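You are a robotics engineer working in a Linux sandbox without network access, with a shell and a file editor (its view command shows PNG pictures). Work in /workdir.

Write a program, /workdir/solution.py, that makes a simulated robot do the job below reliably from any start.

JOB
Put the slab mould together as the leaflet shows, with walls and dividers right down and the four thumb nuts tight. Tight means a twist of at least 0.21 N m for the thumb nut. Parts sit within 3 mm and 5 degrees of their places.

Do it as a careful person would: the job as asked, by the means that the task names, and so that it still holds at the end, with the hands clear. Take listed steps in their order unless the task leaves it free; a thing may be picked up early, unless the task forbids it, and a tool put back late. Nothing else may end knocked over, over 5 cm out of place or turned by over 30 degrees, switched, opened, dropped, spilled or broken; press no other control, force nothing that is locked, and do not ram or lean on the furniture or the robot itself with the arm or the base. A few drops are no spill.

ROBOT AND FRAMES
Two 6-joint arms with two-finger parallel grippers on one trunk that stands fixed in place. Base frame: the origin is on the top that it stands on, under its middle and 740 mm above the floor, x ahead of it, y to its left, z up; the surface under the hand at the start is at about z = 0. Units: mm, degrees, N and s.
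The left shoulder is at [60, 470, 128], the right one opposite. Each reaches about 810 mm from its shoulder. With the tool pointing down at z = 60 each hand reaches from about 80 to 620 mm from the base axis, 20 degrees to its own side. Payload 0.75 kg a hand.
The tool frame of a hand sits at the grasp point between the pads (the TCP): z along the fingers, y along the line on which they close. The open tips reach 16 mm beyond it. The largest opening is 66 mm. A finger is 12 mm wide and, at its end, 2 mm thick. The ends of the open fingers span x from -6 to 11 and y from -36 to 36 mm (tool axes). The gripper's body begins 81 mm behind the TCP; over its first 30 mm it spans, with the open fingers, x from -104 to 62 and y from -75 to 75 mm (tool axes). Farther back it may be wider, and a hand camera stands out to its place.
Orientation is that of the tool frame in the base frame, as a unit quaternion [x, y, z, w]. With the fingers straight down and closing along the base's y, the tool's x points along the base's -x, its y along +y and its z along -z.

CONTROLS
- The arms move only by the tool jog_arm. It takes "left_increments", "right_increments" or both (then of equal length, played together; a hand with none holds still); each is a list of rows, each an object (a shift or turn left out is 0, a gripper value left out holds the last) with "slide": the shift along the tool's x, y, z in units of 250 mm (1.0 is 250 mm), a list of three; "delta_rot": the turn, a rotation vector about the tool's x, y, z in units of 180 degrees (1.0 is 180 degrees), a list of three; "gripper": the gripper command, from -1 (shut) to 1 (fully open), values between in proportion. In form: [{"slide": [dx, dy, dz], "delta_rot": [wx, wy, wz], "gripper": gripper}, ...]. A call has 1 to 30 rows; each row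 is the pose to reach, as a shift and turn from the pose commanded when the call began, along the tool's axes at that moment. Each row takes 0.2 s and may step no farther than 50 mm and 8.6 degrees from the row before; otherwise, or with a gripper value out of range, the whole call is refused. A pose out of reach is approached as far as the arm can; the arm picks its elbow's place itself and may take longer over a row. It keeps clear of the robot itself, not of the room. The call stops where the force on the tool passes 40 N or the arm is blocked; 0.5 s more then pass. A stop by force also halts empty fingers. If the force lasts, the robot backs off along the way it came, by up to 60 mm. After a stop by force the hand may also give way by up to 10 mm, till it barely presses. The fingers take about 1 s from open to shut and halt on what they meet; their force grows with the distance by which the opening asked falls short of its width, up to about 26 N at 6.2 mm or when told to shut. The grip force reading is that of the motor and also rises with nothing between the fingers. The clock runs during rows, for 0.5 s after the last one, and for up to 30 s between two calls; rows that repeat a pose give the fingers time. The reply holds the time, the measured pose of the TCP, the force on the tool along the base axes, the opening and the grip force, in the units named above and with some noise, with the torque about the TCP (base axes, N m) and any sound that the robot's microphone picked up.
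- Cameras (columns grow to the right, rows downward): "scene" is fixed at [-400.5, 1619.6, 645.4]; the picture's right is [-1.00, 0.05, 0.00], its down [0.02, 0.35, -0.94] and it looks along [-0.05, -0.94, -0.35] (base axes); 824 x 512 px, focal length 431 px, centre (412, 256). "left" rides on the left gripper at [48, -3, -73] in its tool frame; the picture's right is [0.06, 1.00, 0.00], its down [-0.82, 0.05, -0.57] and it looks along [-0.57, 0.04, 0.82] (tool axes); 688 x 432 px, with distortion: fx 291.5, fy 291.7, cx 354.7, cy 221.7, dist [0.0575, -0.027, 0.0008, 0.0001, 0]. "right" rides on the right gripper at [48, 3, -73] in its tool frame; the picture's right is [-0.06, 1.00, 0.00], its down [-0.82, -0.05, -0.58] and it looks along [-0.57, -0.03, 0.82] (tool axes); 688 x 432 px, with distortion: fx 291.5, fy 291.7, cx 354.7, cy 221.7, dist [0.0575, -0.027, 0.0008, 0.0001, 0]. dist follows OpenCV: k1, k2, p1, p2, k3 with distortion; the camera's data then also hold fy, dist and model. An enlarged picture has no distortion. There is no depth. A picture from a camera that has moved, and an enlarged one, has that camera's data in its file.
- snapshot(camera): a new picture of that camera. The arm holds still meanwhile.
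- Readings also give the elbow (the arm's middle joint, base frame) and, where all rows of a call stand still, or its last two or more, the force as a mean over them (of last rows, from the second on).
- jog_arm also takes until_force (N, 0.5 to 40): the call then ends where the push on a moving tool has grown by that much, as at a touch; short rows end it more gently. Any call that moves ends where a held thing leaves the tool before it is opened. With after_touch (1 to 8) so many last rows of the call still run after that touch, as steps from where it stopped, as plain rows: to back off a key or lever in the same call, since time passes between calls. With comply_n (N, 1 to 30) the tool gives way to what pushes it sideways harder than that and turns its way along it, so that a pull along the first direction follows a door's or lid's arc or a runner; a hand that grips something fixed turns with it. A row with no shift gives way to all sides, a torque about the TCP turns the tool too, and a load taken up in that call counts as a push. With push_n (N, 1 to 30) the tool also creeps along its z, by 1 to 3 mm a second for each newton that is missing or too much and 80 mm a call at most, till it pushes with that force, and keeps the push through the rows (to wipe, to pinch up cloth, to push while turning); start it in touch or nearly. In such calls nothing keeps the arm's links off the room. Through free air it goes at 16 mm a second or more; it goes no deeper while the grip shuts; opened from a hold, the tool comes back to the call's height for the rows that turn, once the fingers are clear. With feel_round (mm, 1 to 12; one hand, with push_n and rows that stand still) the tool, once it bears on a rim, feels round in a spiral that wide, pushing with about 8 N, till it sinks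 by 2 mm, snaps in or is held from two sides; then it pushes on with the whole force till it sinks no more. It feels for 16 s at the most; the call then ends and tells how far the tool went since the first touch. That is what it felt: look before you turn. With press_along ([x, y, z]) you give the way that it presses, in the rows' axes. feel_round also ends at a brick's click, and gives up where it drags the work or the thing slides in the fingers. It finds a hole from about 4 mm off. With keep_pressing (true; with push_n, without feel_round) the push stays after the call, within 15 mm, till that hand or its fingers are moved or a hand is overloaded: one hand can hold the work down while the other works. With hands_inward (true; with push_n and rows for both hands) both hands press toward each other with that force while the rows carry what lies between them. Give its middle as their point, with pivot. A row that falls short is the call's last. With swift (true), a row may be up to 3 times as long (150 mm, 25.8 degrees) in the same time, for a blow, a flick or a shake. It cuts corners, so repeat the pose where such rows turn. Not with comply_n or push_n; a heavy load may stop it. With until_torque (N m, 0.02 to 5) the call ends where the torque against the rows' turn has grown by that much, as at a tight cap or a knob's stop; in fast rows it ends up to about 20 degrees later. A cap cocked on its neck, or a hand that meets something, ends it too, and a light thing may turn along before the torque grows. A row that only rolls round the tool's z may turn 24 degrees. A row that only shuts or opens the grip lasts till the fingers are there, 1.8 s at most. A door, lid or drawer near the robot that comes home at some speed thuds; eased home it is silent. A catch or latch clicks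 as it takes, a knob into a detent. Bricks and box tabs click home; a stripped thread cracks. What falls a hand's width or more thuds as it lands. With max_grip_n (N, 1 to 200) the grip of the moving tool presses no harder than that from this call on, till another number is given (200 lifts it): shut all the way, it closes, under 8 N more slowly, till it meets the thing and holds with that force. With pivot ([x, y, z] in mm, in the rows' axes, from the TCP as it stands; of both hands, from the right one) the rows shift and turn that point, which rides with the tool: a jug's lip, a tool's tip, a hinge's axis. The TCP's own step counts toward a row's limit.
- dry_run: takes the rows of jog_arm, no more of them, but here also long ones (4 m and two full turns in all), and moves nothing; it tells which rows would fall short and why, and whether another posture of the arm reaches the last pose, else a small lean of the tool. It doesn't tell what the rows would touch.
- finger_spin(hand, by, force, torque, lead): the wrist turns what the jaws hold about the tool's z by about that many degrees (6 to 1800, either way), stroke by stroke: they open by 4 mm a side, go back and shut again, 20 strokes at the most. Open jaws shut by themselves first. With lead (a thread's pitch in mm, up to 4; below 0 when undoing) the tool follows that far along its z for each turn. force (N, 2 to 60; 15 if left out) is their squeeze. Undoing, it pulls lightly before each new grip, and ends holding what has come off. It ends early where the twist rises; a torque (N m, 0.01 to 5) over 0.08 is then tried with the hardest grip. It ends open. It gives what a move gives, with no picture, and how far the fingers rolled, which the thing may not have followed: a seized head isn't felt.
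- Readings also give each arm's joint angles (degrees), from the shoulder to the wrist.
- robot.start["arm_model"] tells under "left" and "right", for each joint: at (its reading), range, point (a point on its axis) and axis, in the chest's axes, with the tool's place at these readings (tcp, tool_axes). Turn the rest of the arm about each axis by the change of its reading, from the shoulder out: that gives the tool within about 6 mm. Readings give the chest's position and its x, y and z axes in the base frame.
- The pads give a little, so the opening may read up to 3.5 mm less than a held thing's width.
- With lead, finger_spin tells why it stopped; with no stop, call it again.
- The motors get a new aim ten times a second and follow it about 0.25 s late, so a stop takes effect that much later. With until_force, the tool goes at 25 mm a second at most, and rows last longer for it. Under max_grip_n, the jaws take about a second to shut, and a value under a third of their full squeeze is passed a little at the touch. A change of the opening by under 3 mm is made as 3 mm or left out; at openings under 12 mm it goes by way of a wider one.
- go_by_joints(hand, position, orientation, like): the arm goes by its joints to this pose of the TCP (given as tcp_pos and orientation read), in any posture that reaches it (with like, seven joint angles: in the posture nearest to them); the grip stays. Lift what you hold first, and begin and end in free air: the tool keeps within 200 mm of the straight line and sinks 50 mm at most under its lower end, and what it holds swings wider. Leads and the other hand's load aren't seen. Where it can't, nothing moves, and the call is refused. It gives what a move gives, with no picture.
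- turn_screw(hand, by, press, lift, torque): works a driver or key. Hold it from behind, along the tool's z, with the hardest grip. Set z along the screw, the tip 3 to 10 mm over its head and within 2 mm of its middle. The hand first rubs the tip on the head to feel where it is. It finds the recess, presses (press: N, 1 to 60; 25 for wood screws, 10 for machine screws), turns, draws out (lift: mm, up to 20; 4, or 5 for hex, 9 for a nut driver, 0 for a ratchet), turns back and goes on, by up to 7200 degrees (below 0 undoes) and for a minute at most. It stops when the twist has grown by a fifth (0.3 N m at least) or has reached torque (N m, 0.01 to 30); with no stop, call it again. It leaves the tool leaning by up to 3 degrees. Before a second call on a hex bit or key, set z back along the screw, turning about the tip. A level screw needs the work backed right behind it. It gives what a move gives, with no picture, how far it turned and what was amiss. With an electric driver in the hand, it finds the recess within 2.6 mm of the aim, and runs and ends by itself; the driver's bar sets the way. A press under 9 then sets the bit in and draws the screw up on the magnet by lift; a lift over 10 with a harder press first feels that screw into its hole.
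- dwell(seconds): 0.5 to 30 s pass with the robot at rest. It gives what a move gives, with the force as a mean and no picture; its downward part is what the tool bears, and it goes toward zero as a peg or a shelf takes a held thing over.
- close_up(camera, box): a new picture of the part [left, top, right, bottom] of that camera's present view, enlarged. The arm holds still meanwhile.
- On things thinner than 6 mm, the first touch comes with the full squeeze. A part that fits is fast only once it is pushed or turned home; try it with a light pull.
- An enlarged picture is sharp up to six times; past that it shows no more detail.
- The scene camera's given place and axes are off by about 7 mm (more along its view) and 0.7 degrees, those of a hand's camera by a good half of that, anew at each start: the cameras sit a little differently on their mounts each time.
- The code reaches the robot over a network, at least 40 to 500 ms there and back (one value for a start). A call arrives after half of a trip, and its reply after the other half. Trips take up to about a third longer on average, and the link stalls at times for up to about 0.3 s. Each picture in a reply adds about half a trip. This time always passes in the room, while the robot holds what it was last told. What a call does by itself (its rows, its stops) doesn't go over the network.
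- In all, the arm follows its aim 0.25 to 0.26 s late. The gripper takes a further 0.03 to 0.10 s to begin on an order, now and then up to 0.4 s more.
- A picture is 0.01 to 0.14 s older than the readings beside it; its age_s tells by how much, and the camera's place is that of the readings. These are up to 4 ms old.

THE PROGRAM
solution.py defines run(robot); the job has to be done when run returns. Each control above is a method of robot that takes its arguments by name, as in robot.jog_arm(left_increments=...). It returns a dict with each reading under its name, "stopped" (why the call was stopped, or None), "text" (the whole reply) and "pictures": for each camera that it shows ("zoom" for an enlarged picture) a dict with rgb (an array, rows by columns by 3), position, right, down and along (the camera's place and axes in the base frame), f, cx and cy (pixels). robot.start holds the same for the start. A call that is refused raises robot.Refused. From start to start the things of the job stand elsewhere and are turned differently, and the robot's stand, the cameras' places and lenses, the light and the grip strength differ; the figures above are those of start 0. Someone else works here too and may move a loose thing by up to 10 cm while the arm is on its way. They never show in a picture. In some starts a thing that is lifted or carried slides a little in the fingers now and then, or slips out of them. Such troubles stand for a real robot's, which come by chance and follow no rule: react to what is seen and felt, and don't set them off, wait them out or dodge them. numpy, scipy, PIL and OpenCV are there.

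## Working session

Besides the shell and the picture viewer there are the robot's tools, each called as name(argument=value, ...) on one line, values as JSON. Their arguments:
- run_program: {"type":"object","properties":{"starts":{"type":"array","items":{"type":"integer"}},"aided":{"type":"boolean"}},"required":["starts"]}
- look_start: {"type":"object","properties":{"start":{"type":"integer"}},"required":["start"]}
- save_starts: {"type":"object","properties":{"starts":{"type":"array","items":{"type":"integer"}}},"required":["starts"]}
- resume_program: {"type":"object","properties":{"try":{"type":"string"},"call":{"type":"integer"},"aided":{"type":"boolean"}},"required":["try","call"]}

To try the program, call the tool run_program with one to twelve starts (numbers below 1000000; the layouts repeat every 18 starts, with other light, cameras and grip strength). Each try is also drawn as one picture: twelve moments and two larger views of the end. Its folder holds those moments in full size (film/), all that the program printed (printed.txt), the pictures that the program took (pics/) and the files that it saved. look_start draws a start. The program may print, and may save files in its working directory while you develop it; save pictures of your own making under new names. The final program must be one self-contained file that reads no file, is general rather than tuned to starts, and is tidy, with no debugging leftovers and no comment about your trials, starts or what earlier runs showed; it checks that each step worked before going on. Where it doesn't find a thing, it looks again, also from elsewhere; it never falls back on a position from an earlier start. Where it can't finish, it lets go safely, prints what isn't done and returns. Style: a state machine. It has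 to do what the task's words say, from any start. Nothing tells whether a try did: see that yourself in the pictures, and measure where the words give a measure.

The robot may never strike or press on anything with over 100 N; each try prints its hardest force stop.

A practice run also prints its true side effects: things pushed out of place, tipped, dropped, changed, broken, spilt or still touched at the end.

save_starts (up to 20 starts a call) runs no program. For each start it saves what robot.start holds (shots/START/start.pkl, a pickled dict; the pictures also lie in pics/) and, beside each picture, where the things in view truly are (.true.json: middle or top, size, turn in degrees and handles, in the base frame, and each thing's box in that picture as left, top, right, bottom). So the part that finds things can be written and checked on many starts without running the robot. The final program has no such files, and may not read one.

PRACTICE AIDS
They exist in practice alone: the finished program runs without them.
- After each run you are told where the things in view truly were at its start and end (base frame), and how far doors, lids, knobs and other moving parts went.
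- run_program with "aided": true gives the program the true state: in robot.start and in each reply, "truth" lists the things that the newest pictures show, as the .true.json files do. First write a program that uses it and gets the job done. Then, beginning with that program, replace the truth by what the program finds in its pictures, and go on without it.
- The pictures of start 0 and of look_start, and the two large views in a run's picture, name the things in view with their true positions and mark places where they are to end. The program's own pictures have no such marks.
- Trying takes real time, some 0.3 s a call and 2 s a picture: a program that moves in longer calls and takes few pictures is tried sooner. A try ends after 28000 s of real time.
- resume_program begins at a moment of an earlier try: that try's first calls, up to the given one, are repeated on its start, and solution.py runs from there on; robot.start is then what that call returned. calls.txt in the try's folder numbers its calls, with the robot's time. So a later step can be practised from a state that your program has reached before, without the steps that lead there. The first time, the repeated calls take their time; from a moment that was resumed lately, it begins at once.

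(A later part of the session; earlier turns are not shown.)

```bash
cd /workdir && ls && ls src dev && wc -l src/*.py solution.py
```

```text
build.sh
dev
mont.py
pics
res.sh
runs
shots
solution.py
src
src_018
src_021
src_026
start0
tab.py
v
dev:
__pycache__
_e.py
_r.py
_t.py
an1.py
an2.py
an3.py
an4.py
an5.py
an6.py
an7.py
cal.pkl
d_log.py
dbg.py
dv.py
ed.py
found.pkl
found3.pkl
found5.pkl
keep013.pkl
kin.py
layouts.py
lint.py
off.py
p003.pkl
p_drop.py
p_drop2.py
p_fault.py
p_hand.py
p_nut1.py
p_nut2.py
p_nut3.py
p_plates.py
p_resume.py
p_step.py
p_survey.py
p_sync.py
plib.py
probe_servo.py
t1.py
t_nut.py
t_nut2.py
t_plan.py
t_stand.py
t_stray.py
t_survey.py
t_turn.py

src:
a_head.py
b_shapes.py
c_vision.py
d_arm.py
e_survey.py
f_room.py
ff_stray.py
g_cell.py
h_mould.py
hh_pick.py
i_place.py
j_nuts.py
k_job.py
   117 src/a_head.py
   166 src/b_shapes.py
   238 src/c_vision.py
   381 src/d_arm.py
   159 src/e_survey.py
   115 src/f_room.py
    82 src/ff_stray.py
   150 src/g_cell.py
   220 src/h_mould.py
   145 src/hh_pick.py
   165 src/i_place.py
   421 src/j_nuts.py
   267 src/k_job.py
  2626 solution.py
  5252 total
```

```bash
cd /workdir && cat src/a_head.py src/b_shapes.py
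```

```text
"""Puts the slab mould together: side walls, end walls, long dividers, short dividers, nuts.

Every part is located by fitting its outline to the hand cameras' pictures. While one hand
sets a part in, the other one watches and tells how far the part is from its place.
Lengths are in mm, angles in degrees; a pose is a 4 x 4 matrix.
"""
import itertools
from collections import Counter
from contextlib import suppress
from dataclasses import dataclass, replace
from operator import attrgetter, itemgetter

import cv2
import numpy as np
from scipy.spatial.transform import Rotation

cv2.setNumThreads(1)

# ---------------------------------------------------------------------------- poses

X, Y, Z = np.eye(3)
DEG = np.pi / 180
inv = np.linalg.inv
norm = np.linalg.norm
first = itemgetter(0)


def unit(v):
    v = np.asarray(v, float)
    return v / np.maximum(norm(v, axis=-1, keepdims=True), 1e-12)


def rot(vector):
    """The rotation matrix of a rotation vector."""
    return cv2.Rodrigues(np.asarray(vector, float) * DEG)[0]


def turn_y(angle):
    c, s = np.cos(angle * DEG), np.sin(angle * DEG)
    return np.array([[c, 0, s], [0, 1, 0], [-s, 0, c]])


def turn_z(angle):
    c, s = np.cos(angle * DEG), np.sin(angle * DEG)
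    return np.array([[c, -s, 0], [s, c, 0], [0, 0, 1]])


def rotvec(matrix):
    """The rotation vector of a rotation matrix or a pose."""
    r = matrix[:3, :3]
    if np.trace(r) > 2.9999:
        return np.array([r[2, 1] - r[1, 2], r[0, 2] - r[2, 0], r[1, 0] - r[0, 1]]) / 2 / DEG
    return cv2.Rodrigues(np.ascontiguousarray(r))[0].ravel() / DEG


def quat_matrix(quaternion):
    x, y, z, w = unit(quaternion)
    return rot(unit([x, y, z]) * 2 * np.arctan2(norm([x, y, z]), w) / DEG)


def pose(position=(0, 0, 0), rotation=None):
    result = np.eye(4)
    result[:3, 3] = position
    if rotation is not None:
        result[:3, :3] = rotation
    return result


def turned(vector):
    return pose(rotation=rot(vector))


def apply(frame, points):
    return np.asarray(points, float) @ frame[:3, :3].T + frame[:3, 3]


def nudged(frame, step):
    """The pose shifted by step[:3] and turned about its own origin by step[3:] (base axes)."""
    return pose(frame[:3, 3] + step[:3], rot(step[3:]) @ frame[:3, :3])


def difference(frame, origin):
    """The step that nudges origin onto frame."""
    return np.r_[frame[:3, 3] - origin[:3, 3], rotvec(frame[:3, :3] @ origin[:3, :3].T)]


def raised(frame, height):
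    return pose(Z * height) @ frame


def at_height(frame, height):
    return raised(frame, height - frame[2, 3])


def heading(vector):
    return np.arctan2(vector[1], vector[0]) / DEG


def wrap(angle, period=360):
    return (angle + period / 2) % period - period / 2


def angle_between(a, b):
    return np.arccos(np.clip(unit(a) @ unit(b), -1, 1)) / DEG


def tilt_of(frame):
    return angle_between(frame[:3, 2], Z)


def flat_pose(x, y, z, yaw):
    return pose((x, y, z), rot(Z * yaw))


def hand_axes(yaw, pitch=0.0):
    """Fingers down and the camera facing along yaw; pitch swings the fingers that way."""
    return rot(Z * yaw) @ rot(-Y * pitch) @ np.diag([-1.0, 1.0, -1.0])


# ---------------------------------------------------------------------------- the parts

class Shape:
    """Points along the edges of a solid, and boxes that tell what the solid hides."""

    def __init__(self, name, size, bevel=0.0, roughness=0.0):
        self.name, self.size, self.bevel, self.roughness = name, np.array(size, float), bevel, roughness
        self.rows = np.zeros((0, 16))
        self.boxes = np.zeros((0, 2, 3))

    def _add(self, points, tangents, faces, widths, radius):
        count = len(points)
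        columns = [points, tangents, *faces, widths, [radius], np.arange(count)[:, None] - count // 2]
        rows = np.hstack([np.broadcast_to(c, (count, np.shape(c)[-1])) for c in columns])
        self.rows = np.vstack([self.rows, rows])

    def edge(self, a, b, faces, widths, radius=None):
        """A straight edge between two faces, given by their normals and widths."""
        a, b = np.array(a, float), np.array(b, float)
        half = max(int(norm(b - a) / 2 - 1.2), 0)
        points = (a + b) / 2 + np.arange(-half, half + 1)[:, None] * unit(b - a)
        if radius is None:
            radius = self.bevel
            points = points - radius * (faces[0] + faces[1]) / (1 + faces[0] @ faces[1])
        self._add(points, unit(b - a), faces, widths, radius)

    def rod(self, x, y, low, high, radius):
        """The two flanks of an upright cylinder."""
        for a, b in ((low, high), (high, low)):
            self.edge((x, y, a), (x, y, b), (0 * Z, 0 * Z), (99, 99), radius)

    def rim(self, centre, radius, face, widths, hole=False):
        """A circular edge of a level face."""
        angles = np.linspace(0, 2 * np.pi, int(2 * np.pi * radius), endpoint=False)
        out = np.c_[np.cos(angles), np.sin(angles), 0 * angles]
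        self._add(centre + radius * out, np.cross(Z, out), (face, -out if hole else out), widths, 0)

    def prism(self, outline, axes, low, high):
        """An anticlockwise outline in the first two axes, drawn out along the third."""
        corners = np.array(outline, float) @ np.array(axes[:2])
        along, depth = axes[2], high - low
        sides = np.roll(corners, -1, 0) - corners
        normals, lengths = unit(np.cross(sides, along)), norm(sides, axis=1)
        for i, corner in enumerate(corners):
            for level, face in ((low, -along), (high, along)):
                start = corner + level * along
                self.edge(start, start + sides[i], (normals[i], face), (depth, abs(normals[i]) @ self.size))
            if np.cross(sides[i - 1], sides[i]) @ along > 0:
                self.edge(corner + low * along, corner + high * along,
                          (normals[i - 1], normals[i]), (lengths[i - 1], lengths[i]))

    def corners(self, margin=0.0):
        return np.array(list(itertools.product((-1, 1), repeat=3))) * (self.size / 2 + margin)

    def box(self, low, high):
        self.boxes = np.vstack([self.boxes, np.sort([low, high], axis=0)[None]])


def notched_plate(name, size, notches, depth, facing, chamfer=0.0):
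    """A plate with notches (middle, width) cut into its side that faces along `facing`."""
    shape = Shape(name, size, bevel=0.5)
    axes = (X, facing, np.cross(X, facing))
    a, b, c = (abs(axis) @ shape.size / 2 for axis in axes)
    cuts = [a] + [m + s * w / 2 for m, w in sorted(notches, reverse=True) for s in (1, -1)] + [-a]
    outline = [(-a, chamfer - b), (chamfer - a, -b), (a - chamfer, -b), (a, chamfer - b)]
    for right, left in zip(cuts[::2], cuts[1::2]):
        outline += [(right, b - depth)] if right < a else []
        outline += [(right, b - chamfer), (right - chamfer, b), (left + chamfer, b), (left, b - chamfer)]
        outline += [(left, b - depth)] if left > -a else []
        shape.box(np.dot((left, -b, -c), axes), np.dot((right, b, c), axes))
    shape.box(np.dot((-a, -b, -c), axes), np.dot((a, b - depth, c), axes))
    shape.prism(list(dict.fromkeys(outline)), axes, -c, c)
    return shape


STAND_TOP, BLOCK_TOP, FLOOR, WALL_TOP, STUD_TOP = 12.0, 26.0, 20.0, 70.0, 82.0
STUDS = [np.array([x, y, STUD_TOP]) for x in (-119.4, 119.4) for y in (-75.7, 75.7)]


def base_shape():
    shape = Shape("base", (280, 190, FLOOR), bevel=1.5)
    shape.prism([(-140, -95), (140, -95), (140, 95), (-140, 95)], (X, Y, Z), 0, FLOOR)
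    shape.box((-140, -95, 0), (140, 95, FLOOR))
    for x, y, top in STUDS:
        shape.rod(x, y, FLOOR, top - 2, 3.0)
        shape.rim((x, y, top), 2.0, Z, (4, 2))
        shape.box((x - 2, y - 2, FLOOR), (x + 2, y + 2, top - 1))
    return shape


BASE = base_shape()
SIDE_WALL = notched_plate("side wall", (256.4, 16, 50), [(-103.7, 13.4), (-33, 5.4), (33, 5.4), (103.7, 13.4)], 4, Y)
END_WALL = notched_plate("end wall", (142, 12, 50), [(-23, 5.4), (23, 5.4)], 4, Y)
LONG_DIVIDER = notched_plate("long divider", (202, 4, 62), [(-33, 5.4), (33, 5.4)], 31.4, Z, chamfer=2)
SHORT_DIVIDER = notched_plate("short divider", (142, 4, 62), [(-23, 5.4), (23, 5.4)], 31.4, -Z, chamfer=2)
for hole_x in (-119.4, 119.4):
    SIDE_WALL.rim((hole_x, 0, 25), 3.7, Z, (5, 50), hole=True)


def nut_shape():
    """A thumb nut, boss down."""
    shape = Shape("thumb nut", (28, 28, 18), roughness=0.3)
    for radius, low, high, widths in ((13.7, -2, 9, (10, 11)), (9.5, -9, -2, (5, 7))):
        shape.rod(0, 0, low - 2, high + 2, radius)
        shape.rim((0, 0, low), radius, -Z, widths)
        for angle in (22.5, 45, 67.5):
            x, y = radius * np.cos(angle * DEG), radius * np.sin(angle * DEG)
            shape.box((-x, -y, low), (x, y, high))
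    shape.rim((0, 0, 9), 13.7, Z, (10, 11))
    shape.rim((0, 0, 9), 3.2, Z, (10, 9), hole=True)
    shape.rim((0, 0, -9), 4.3, -Z, (5, 9), hole=True)
    return shape


def leaflet_shape():
    """The front of the leaflet, which leans back from its lower edge."""
    shape = Shape("leaflet", (193, 420, 265), roughness=0.5)
    corners = [(193, -210, 265), (0, -210, 0), (0, 210, 0), (193, 210, 265)]
    for a, b in zip(corners, corners[1:]):
        shape.edge(a, b, (0 * Z, 0 * Z), (99, 99), 0)
    return shape


def ground_shape():
    """An empty stand and the table round it."""
    shape = Shape("ground", (120, 230, BLOCK_TOP))
    shape.box((-60, -115, 0), (60, 115, STAND_TOP))
    shape.box((-999, -999, -99), (999, 999, 0))
    for side in (1, -1):
        shape.box((side * 40, -65, 0), (side * 56, 115, BLOCK_TOP))
    return shape


NUT, LEAFLET, GROUND = nut_shape(), leaflet_shape(), ground_shape()
WALLS = (SIDE_WALL, END_WALL)
PLATES = (*WALLS, LONG_DIVIDER, SHORT_DIVIDER)
MOULD_BOXES = np.array([[(-143, -98, 0), (143, 98, FLOOR)], [(-135, -91, 0), (135, 91, 88)]])


def box_gaps(points, frame, boxes):
    """How far each point lies outside the nearest of the boxes that stand in this frame."""
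    local = apply(inv(frame), points)[:, None]
    return np.maximum(boxes[:, 0] - local, local - boxes[:, 1]).max(axis=2).min(axis=1)


def finger_shape(opening):
    """The outlines of the two fingers as their own camera sees them, in the tool frame."""
    shape = Shape("fingers", (1, 1, 1))
    for side in (1, -1):
        far, tip, near, back, root = ((x, side * (opening / 2 + y), z) for x, y, z in FINGER)
        for a, b in ((far, tip), (tip, near), (back, root)):
            shape.edge(a, b, (0 * Z, 0 * Z), (99, 99), 0)
    return shape


FINGER = ((-21.65, 5.5, -40), (-1.75, -0.07, 15), (8.35, -0.07, 15), (8.35, 1.67, 15), (16.45, 19.1, -25))


class Body:
    """Shapes that move as one: parts holds each shape with its pose in the body's frame."""

    def __init__(self, frame, shape=None, parts=None):
        self.pose = self.seat = frame
        self.shape, self.parts = shape, parts if shape is None else [(shape, np.eye(4))]
```

```bash
cd /workdir && cat src/c_vision.py src/e_survey.py
```

```text
# ---------------------------------------------------------------------------- pictures

class View:
    """A picture with its lens and the pose of its camera."""

    def __init__(self, picture, frame):
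        self.pose = frame
        self.image = cv2.GaussianBlur(np.asarray(picture["rgb"], np.float32), (0, 0), 0.6)
        self.size = np.array(self.image.shape[1::-1])
        self.focal = np.array([picture["f"], picture.get("fy", picture["f"])], float)
        self.centre = np.array([picture["cx"], picture["cy"]], float) - 0.5
        self.lens = np.array(picture.get("dist", np.zeros(5)), float)
        self.blind = np.zeros(self.image.shape[:2], np.uint8)

    def project(self, points):
        local = (np.atleast_2d(points) - self.pose[:3, 3]) @ self.pose[:3, :3]
        x, y = (local[:, :2] / np.maximum(local[:, 2:], 1.0)).T
        k1, k2, p1, p2, k3 = self.lens
        r2 = np.minimum(x * x + y * y, 2.5)
        gain = 1 + r2 * (k1 + r2 * (k2 + r2 * k3)) + 2 * (p1 * y + p2 * x) * (r2 < 2.5)
        return np.c_[x * gain + p2 * r2, y * gain + p1 * r2] * self.focal + self.centre

    def span(self, point, length):
        """How many pixels a length near a point covers."""
        return length * self.focal[0] / norm(point - self.pose[:3, 3])

    def shows(self, pixels, margin=3):
        inside = np.all((pixels >= margin) & (pixels < self.size - margin), axis=1)
        u, v = np.clip(pixels, 0, self.size - 1).astype(int).T
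        return inside & (self.blind[v, u] == 0)

    def colours(self, pixels):
        return cv2.remap(self.image, pixels.astype(np.float32), None, cv2.INTER_LINEAR,
                         borderMode=cv2.BORDER_REPLICATE)


def hidden(points, eye, bodies):
    """Which points have one of the bodies between them and the eye."""
    result = np.zeros(len(points), bool)
    for body in bodies:
        for shape, place in body.parts:
            back = inv(body.pose @ place)
            start = apply(back, points)
            way = apply(back, eye) - start + 1e-9
            inset = 0.15 + 0.45 * shape.bevel
            boxes = shape.boxes + np.array([[inset], [-inset]])
            enter, leave = 0.0, 1.0
            for k in range(3):
                a, b = ((boxes[:, side, k, None] - start[:, k]) / way[:, k] for side in (0, 1))
                enter, leave = np.maximum(enter, np.minimum(a, b)), np.minimum(leave, np.maximum(a, b))
            result |= (enter < leave).any(axis=0)
    return result


def contour(view, shape, frame, spacing):
    """Points on the edges of a shape that face the camera, with tangents and spread in pixels."""
    rows = shape.rows
    sight = apply(inv(frame), view.pose[:3, 3]) - rows[:, :3]
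    distance = norm(sight, axis=1)
    sight /= distance[:, None]
    scale = view.focal[0] / distance
    across = np.sqrt(np.maximum(1 - np.sum(sight * rows[:, 3:6], axis=1) ** 2, 1e-4))
    stride = 2 ** np.round(np.log2(np.maximum(spacing / (scale * across), 1)))
    facing = np.c_[np.sum(sight * rows[:, 6:9], axis=1), np.sum(sight * rows[:, 9:12], axis=1)]
    keep = (rows[:, 15] % stride == 0) & (facing.max(axis=1) >= 0) & (across > 0.2)
    keep &= (facing.min(axis=1) <= 0) | (np.sum(rows[:, 6:9] * rows[:, 9:12], axis=1) < 0.5)
    rows, sight, facing, scale = rows[keep], sight[keep], facing[keep], (scale / across)[keep]
    ridge = unit(rows[:, 6:9] + rows[:, 9:12])
    out = unit(np.cross(rows[:, 3:6], sight))
    out[np.sum(out * ridge, axis=1) < 0] *= -1
    crease = facing.min(axis=1) > 0
    out[crease] = ridge[crease]
    slimmest = np.where(facing > 0, facing * rows[:, 12:14], 99).min(axis=1) * scale
    spread = 0.5 + np.where(slimmest < 3.5, 0.5 * slimmest, 0) + crease * (0.2 + 0.4 * rows[:, 14] * scale)
    spread += shape.roughness * view.span(frame[:3, 3], 1)
    return apply(frame, rows[:, :3] + out * rows[:, 14:15]), rows[:, 3:6] @ frame[:3, :3].T, spread


class Trace:
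    """The visible edges of a body in a view, and the picture's contrast to both sides of them."""

    def __init__(self, view, body, scene, reach, spacing):
        self.view, self.body, self.reach = view, body, reach
        found = [contour(view, shape, body.pose @ place, spacing) for shape, place in body.parts]
        points, tangents, spread = (np.concatenate(column) for column in zip(*found))
        pixels = view.project(points)
        keep = np.flatnonzero(view.shows(pixels))
        keep = keep[~hidden(points[keep], view.pose[:3, 3], scene)]
        self.points, self.pixels, self.spread, self.count = points[keep], pixels[keep], spread[keep], len(keep)
        if not self.count:
            return
        slopes = np.stack([view.project(self.points + 0.01 * axis) - self.pixels for axis in (X, Y, Z)], 2) * 100
        along = unit(np.einsum("nij,nj->ni", slopes, tangents[keep]))
        self.normals = along[:, ::-1] * (1, -1)
        self.pull = np.einsum("ni,nij->nj", self.normals, slopes)
        line = self.pixels[:, None] + np.arange(-reach - 1, reach + 2)[:, None] * self.normals[:, None]
        strips = [view.colours(line + s * along[:, None]) for s in (-1.5, 0, 1.5)]
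        profile = sum(strips) / 3
        across = norm(profile[:, 2:] - profile[:, :-2], axis=2) / 2
        slant = norm(strips[2] - strips[0], axis=2)[:, 1:-1] / 3
        self.contrast = across
        self.strength = np.maximum(across - 1.5 * slant, 0) / np.sqrt(profile[:, 1:-1].mean(axis=2) / 128 + 0.1)

    def jacobian(self, things):
        """How far each point moves across its edge when these bodies or views are nudged."""
        blocks = []
        for thing in things:
            sign = (thing is self.body) - (thing is self.view)
            blocks.append(sign * np.c_[self.pull, np.cross(self.points - thing.pose[:3, 3], self.pull) * DEG])
        return np.hstack(blocks)

    def peaks(self):
        """Per point and step across the edge: where exactly a contrast peaks, and its worth (0 to 1)."""
        before, here, after = self.contrast[:, :-2], self.contrast[:, 1:-1], self.contrast[:, 2:]
        shift = np.clip((before - after) / np.minimum(2 * (before - 2 * here + after), -1e-6), -0.5, 0.5)
        strength = self.strength[:, 1:-1]
        worth = strength ** 2 / (strength ** 2 + 25) * ((here >= before) & (here > after) & (strength > 2))
        return np.arange(1 - self.reach, self.reach) + shift, worth

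    def support(self):
        """The share of the points that have an edge of the picture right beside them."""
        if not self.count:
            return 0.0
        offsets, worth = self.peaks()
        return float(np.mean(((abs(offsets) < 0.6 + self.spread[:, None]) & (worth > 0.25)).any(axis=1)))


def spread_of(frame, shift, turn, about=None, axes=np.eye(3)):
    """Covariance of a pose that may be shifted along, and turned about, these axes by these deviations."""
    lever = np.kron(np.eye(2), axes)
    if about is not None:
        lever[:3, 3:] = np.cross(axes.T, frame[:3, 3] - about).T * DEG
    return lever @ np.diag(np.r_[shift * np.ones(3), turn * np.ones(3)] ** 2 + 1e-6) @ lever.T


def standing(frame, shift, turn):
    """Covariance of a thing that stands on the table."""
    return spread_of(frame, (shift, shift, 1.0), (0.3, 0.3, turn))


class Fit:
    """Moves the free bodies and views ({thing: covariance}) till the edges match the pictures.

    A thing is expected where it is, unless `expected` names another pose for it.
    """

    def __init__(self, views, bodies, free, blockers=(), expected=None):
        self.views, self.bodies, self.scene = views, bodies, [*bodies, *blockers]
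        self.things = list(free)
        self.expected = [(expected or {}).get(thing, thing.pose) for thing in self.things]
        self.prior = np.zeros((6 * len(free), 6 * len(free)))
        for i, covariance in enumerate(free.values()):
            self.prior[6 * i:6 * i + 6, 6 * i:6 * i + 6] = covariance
        self.covariance = self.prior

    def _traces(self, reach, spacing):
        traces = [Trace(view, body, self.scene, reach, spacing) for view in self.views for body in self.bodies
                  if view in self.things or body in self.things]
        return [trace for trace in traces if trace.count]

    def _strayed(self):
        return np.concatenate([difference(t.pose, e) for t, e in zip(self.things, self.expected)])

    def _nudge(self, step):
        for thing, part in zip(self.things, step.reshape(-1, 6)):
            thing.pose = nudged(thing.pose, part)

    def search(self, reach, count=400):
        """Looks for the best match within reach (pixels) with a swarm of guesses that cools down."""
        reach = int(reach)
        traces = self._traces(reach, 10)
        if not traces:
            return self
        random = np.random.default_rng(reach)
        slopes = np.vstack([trace.jacobian(self.things) for trace in traces])
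        worth = np.vstack([trace.peaks()[1] for trace in traces]).astype(np.float32)
        stiffness, strayed = inv(self.prior), self._strayed()
        leverage = np.sum(slopes @ inv(slopes.T @ slopes / 25 + stiffness) * slopes, axis=1) ** 0.5 + 1e-9
        chosen = random.choice(len(slopes), min(len(slopes), 400), replace=False, p=leverage / leverage.sum())
        slopes, worth = slopes[chosen], np.pad(worth[chosen], ((0, 0), (1, 1)))
        steps = np.arange(worth.shape[1])
        starts = np.arange(len(slopes)) * len(steps)

        def scatter(pixels):
            shape = np.linalg.cholesky(inv(slopes.T @ slopes / len(slopes) / pixels ** 2 + stiffness))
            return random.normal(size=(count, len(shape))) @ shape.T

        guesses = scatter(reach / 3)
        guesses[0] = 0
        for blur in np.geomspace(max(reach / 6, 1.5), 1.2, 5):
            table = worth.copy()
            for k in range(1, int(2 * blur) + 1):
                faded = worth * np.float32(np.exp(-0.5 * (k / blur) ** 2))
                np.maximum(table[:, k:], faded[:, :-k], out=table[:, k:])
                np.maximum(table[:, :-k], faded[:, k:], out=table[:, :-k])
            for _ in range(4):
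                columns = np.clip(guesses @ slopes.T + reach + 0.5, 0, steps[-1]).astype(int)
                away = guesses + strayed
                score = 80 * table.take(starts + columns).mean(axis=1) - 0.5 * np.sum(away @ stiffness * away, axis=1)
                best = guesses[np.argsort(-score)[:count // 10]]
                guesses = np.tile(best, (10, 1)) + scatter(blur / 2) * random.uniform(0.3, 1.3, (count, 1))
                guesses[:len(best)] = best
        self._nudge(best[0])
        return self

    def refine(self, gates=(3.0, 1.5, 1.0)):
        """Least squares on the nearest edges, with a gate (pixels) that narrows."""
        stiffness = inv(self.prior)
        for gate in gates:
            traces = self._traces(int(2 * gate + 3), 6)
            if not traces:
                break
            slopes = np.vstack([trace.jacobian(self.things) for trace in traces])
            offsets, worth = (np.vstack(column) for column in zip(*[trace.peaks() for trace in traces]))
            contrast = np.vstack([trace.contrast[:, 1:-1] for trace in traces])
            spread = np.concatenate([trace.spread for trace in traces])
            step, strayed, each = np.zeros(len(stiffness)), self._strayed(), np.arange(len(slopes))
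            for _ in range(4):
                miss = (offsets - (slopes @ step)[:, None]) / (gate + spread[:, None] - 0.5)
                match = worth * np.exp(-0.5 * miss ** 2)
                pick = (match * np.sqrt(contrast)).argmax(axis=1)
                weighted = slopes.T * (match[each, pick] / (2 * spread) ** 2)
                self.covariance = inv(weighted @ slopes + stiffness)
                step = self.covariance @ (weighted @ offsets[each, pick] - stiffness @ strayed)
            self._nudge(step)
        return self

    def run(self, reach):
        if reach > 16:
            self.search(reach)
        return self.search(min(reach, max(reach / 3, 12))).refine()

    def support(self, *bodies, least=15):
        """The share of the bodies' visible edges that the pictures confirm."""
        traces = [Trace(view, body, self.scene, 4, 6) for view in self.views for body in bodies]
        return sum(t.support() * t.count for t in traces) / max(sum(t.count for t in traces), least)


# ---------------------------------------------------------------------------- finding things

CONFIRMED = 0.72
STAND_SLOTS = dict(zip(PLATES, (-44.0, 7.0, 51.0, 91.0)))


def flattened(frame, height=0.0):
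    return flat_pose(frame[0, 3], frame[1, 3], height, heading(frame[:3, 0]))


def stand_body(frame):
    slots = [(shape, pose((0, y, STAND_TOP + shape.size[2] / 2))) for shape, y in STAND_SLOTS.items()]
    return Body(frame, parts=slots)


def best_place(views, probes, centre, span, yaws, step=10.0):
    """The pose on the table at which marks on a thing meet the colours they expect.

    Each probe is a function of the picture, points at which it should be high and as many at
    which it should be low.
    """
    maps = [[cv2.GaussianBlur(feature(view.image), (0, 0), 2.5) for feature, _, _ in probes] for view in views]
    grid = np.arange(-span, span + 1, step)
    shifts = np.array([(centre[0] + x, centre[1] + y, 0) for x in grid for y in grid])
    best = (-np.inf, None)
    for yaw in yaws:
        score = np.zeros(len(shifts))
        for view, view_maps in zip(views, maps):
            for feature_map, (_, high, low) in zip(view_maps, probes):
                pixels = view.project((shifts[:, None] + np.vstack([high, low]) @ turn_z(yaw).T).reshape(-1, 3))
                u, v = np.clip(pixels, 0, view.size - 1).astype(int).T
                values = np.where(view.shows(pixels), feature_map[v, u], np.nan).reshape(len(shifts), 2, -1)
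                score += np.nan_to_num(np.tanh(values[:, 0] - values[:, 1])).mean(axis=1)
        if score.max() > best[0]:
            best = (score.max(), flat_pose(*shifts[score.argmax()], yaw))
    return best[1]


def closest_place(views, probes, guess, span):
    """The best place within a span and an eighth of a turn of a guess: first coarsely, then finely."""
    coarse = best_place(views, probes, guess[:2, 3], span, heading(guess[:3, 0]) + np.arange(-45, 46, 5))
    return best_place(views, probes, coarse[:2, 3], 24, heading(coarse[:3, 0]) + np.arange(-4, 5), 3)


def greenness(image):
    return np.clip(8 * (image[..., 1] - image[..., ::2].max(axis=2)) / (image[..., 1] + 20), 0, 2)


def orangeness(image):
    return np.clip(8 * ((image[..., 0] - image[..., 2]) / (image[..., 0] + 20) - 0.45), 0, 2)


def paleness(image):
    return 3 * np.log((image[..., 0] + 8) / (image[..., 2] + 8)).clip(-1, -0.05) + np.log(image[..., 0] + 8)


def plate_probe(feature, shape, y):
    """Marks on the upper edge of a plate in a stand, and next to it."""
    half, top = shape.size[0] / 2, STAND_TOP + shape.size[2]
    along = np.linspace(10 - half, half - 10, 6)
    high = [(x, y, top - 6) for x in (*along, *along)] + [(s * (half - 8), y, top - 6) for s in (1, -1, 1, -1)]
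    low = [(x, y + side, top + 14) for side in (-22, 22) for x in along]
    low += [(s * (half + beyond), y, top - 6) for beyond in (10, 20) for s in (1, -1)]
    return feature, np.array(high), np.array(low)


def base_probe():
    """Marks just inside and outside the edge of the base."""
    marks = [((x, s * 95), (0, s)) for x in np.linspace(-120, 120, 7) for s in (1, -1)]
    marks += [((s * 140, y), (s, 0)) for y in np.linspace(-75, 75, 5) for s in (1, -1)]
    edge, out = (np.array(column, float) for column in zip(*marks))
    level = np.full(len(edge), FLOOR)
    return paleness, np.c_[edge - 11 * out, level], np.c_[edge + 14 * out, level]


def leaflet_probe():
    """Marks on the leaning leaflet, and on the table before and beside it."""
    ys = np.linspace(-195, 195, 14)
    high = [(12, y, 16) for y in ys] + [(x, s * 198, 1.37 * x) for x in (15, 40) for s in (1, -1)]
    low = [(-14, y, 0) for y in ys] + [(x, s * 230, 1.37 * x) for x in (15, 40) for s in (1, -1)]
    return paleness, np.array(high), np.array(low)


STAND_PROBES = [plate_probe(greenness, LONG_DIVIDER, STAND_SLOTS[LONG_DIVIDER]),
                plate_probe(orangeness, SHORT_DIVIDER, STAND_SLOTS[SHORT_DIVIDER])]


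def calibrate_eye(arm, views):
    """Finds where the camera sits on its hand from the outlines of the open fingers."""
    fingers, found = Body(np.eye(4), finger_shape(FULL_OPENING)), []
    for view in views:
        frame, blind = view.pose, view.blind
        view.pose, view.blind = arm.eye, np.zeros_like(blind)
        fit = Fit([view], [fingers], {view: spread_of(arm.eye, 4, 0.4)}).run(54)
        found.append((fit.support(fingers), difference(view.pose, arm.eye)))
        view.pose, view.blind = frame, blind
    best = max(support for support, _ in found)
    arm.eye = nudged(arm.eye, np.median([step for support, step in found if support > best - 0.06], axis=0))


class Sighting:
    """One picture of one body: where the camera was in the body's frame, and how surely."""

    def __init__(self, arm, view, body):
        self.arm, self.q, self.view, self.body, self.support = arm, arm.q.copy(), view, body, 0.0

    def reckoned(self):
        """The view, placed where the arm's readings put it."""
        self.view.pose = self.arm.links.true_pose(self.q) @ self.arm.eye
        self.view.blind = self.arm.finger_cover(self.view)
        return self.view

    def match(self, shift, turn, reach):
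        """Fits the camera to the picture; edges may slide along themselves, so it starts in several places."""
        view, body, self.support = self.view, self.body, -1
        for along in (0, 1.5, -1.5, 3, -3):
            view.pose = pose(along * shift * body.pose[:3, 0]) @ self.reckoned().pose
            trial = Fit([view], [body], {view: spread_of(view.pose, shift, turn)}).run(reach).run(14)
            support = trial.support(body, least=60)
            if support > self.support:
                fit, self.support, self.camera = trial, support, inv(body.pose) @ view.pose
            if support > 0.85:
                break
        floor = np.diag([0.35, 0.35, 0.35, 0.1, 0.1, 0.1]) ** 2
        self.weights = np.linalg.cholesky(inv(2 * fit.covariance + floor)).T

    def miss(self, errors, frame):
        return self.weights @ difference(self.arm.links.true_pose(self.q, errors) @ self.arm.eye, frame @ self.camera)


def calibrate(sightings):
    """Finds the arms' errors and the bodies' places on the table that explain the sightings best."""
    sightings = [s for s in sightings if s.support > CONFIRMED]
    arms, bodies = (list(dict.fromkeys(getattr(s, key) for s in sightings)) for key in ("arm", "body"))
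    if not sightings:
        return
    size = len(Linkage.ERROR_SPREAD)
    stiffness = np.concatenate([Linkage.ERROR_SPREAD ** -2] * len(arms) + [np.full(3, 1e-6)] * len(bodies))
    values = np.concatenate([arm.links.errors for arm in arms] +
                            [(*body.pose[:2, 3], heading(body.pose[:3, 0])) for body in bodies])
    for round_ in range(6):
        matrix, vector = np.diag(stiffness), -stiffness * values
        for sighting in sightings:
            own = np.r_[size * arms.index(sighting.arm) + np.arange(size),
                        size * len(arms) + 3 * bodies.index(sighting.body) + np.arange(3)]
            trials = values[own] + np.vstack([np.zeros(len(own)), 0.01 * np.eye(len(own))])
            misses = np.array([sighting.miss(v[:size], flat_pose(v[-3], v[-2], 0, v[-1])) for v in trials])
            slopes = (misses[1:] - misses[0]) * 100
            sighting.error = norm(misses[0])
            trust = 1 / (1 + (sighting.error / 4) ** 2) if round_ else 1
            matrix[np.ix_(own, own)] += trust * slopes @ slopes.T
            vector[own] -= trust * slopes @ misses[0]
        values = values + np.linalg.solve(matrix, vector)
    for i, arm in enumerate(arms):
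        arm.links.errors = values[size * i:size * (i + 1)]
    for body, (x, y, yaw) in zip(bodies, values[size * len(arms):].reshape(-1, 3)):
        body.pose = flat_pose(x, y, 0, yaw)
```

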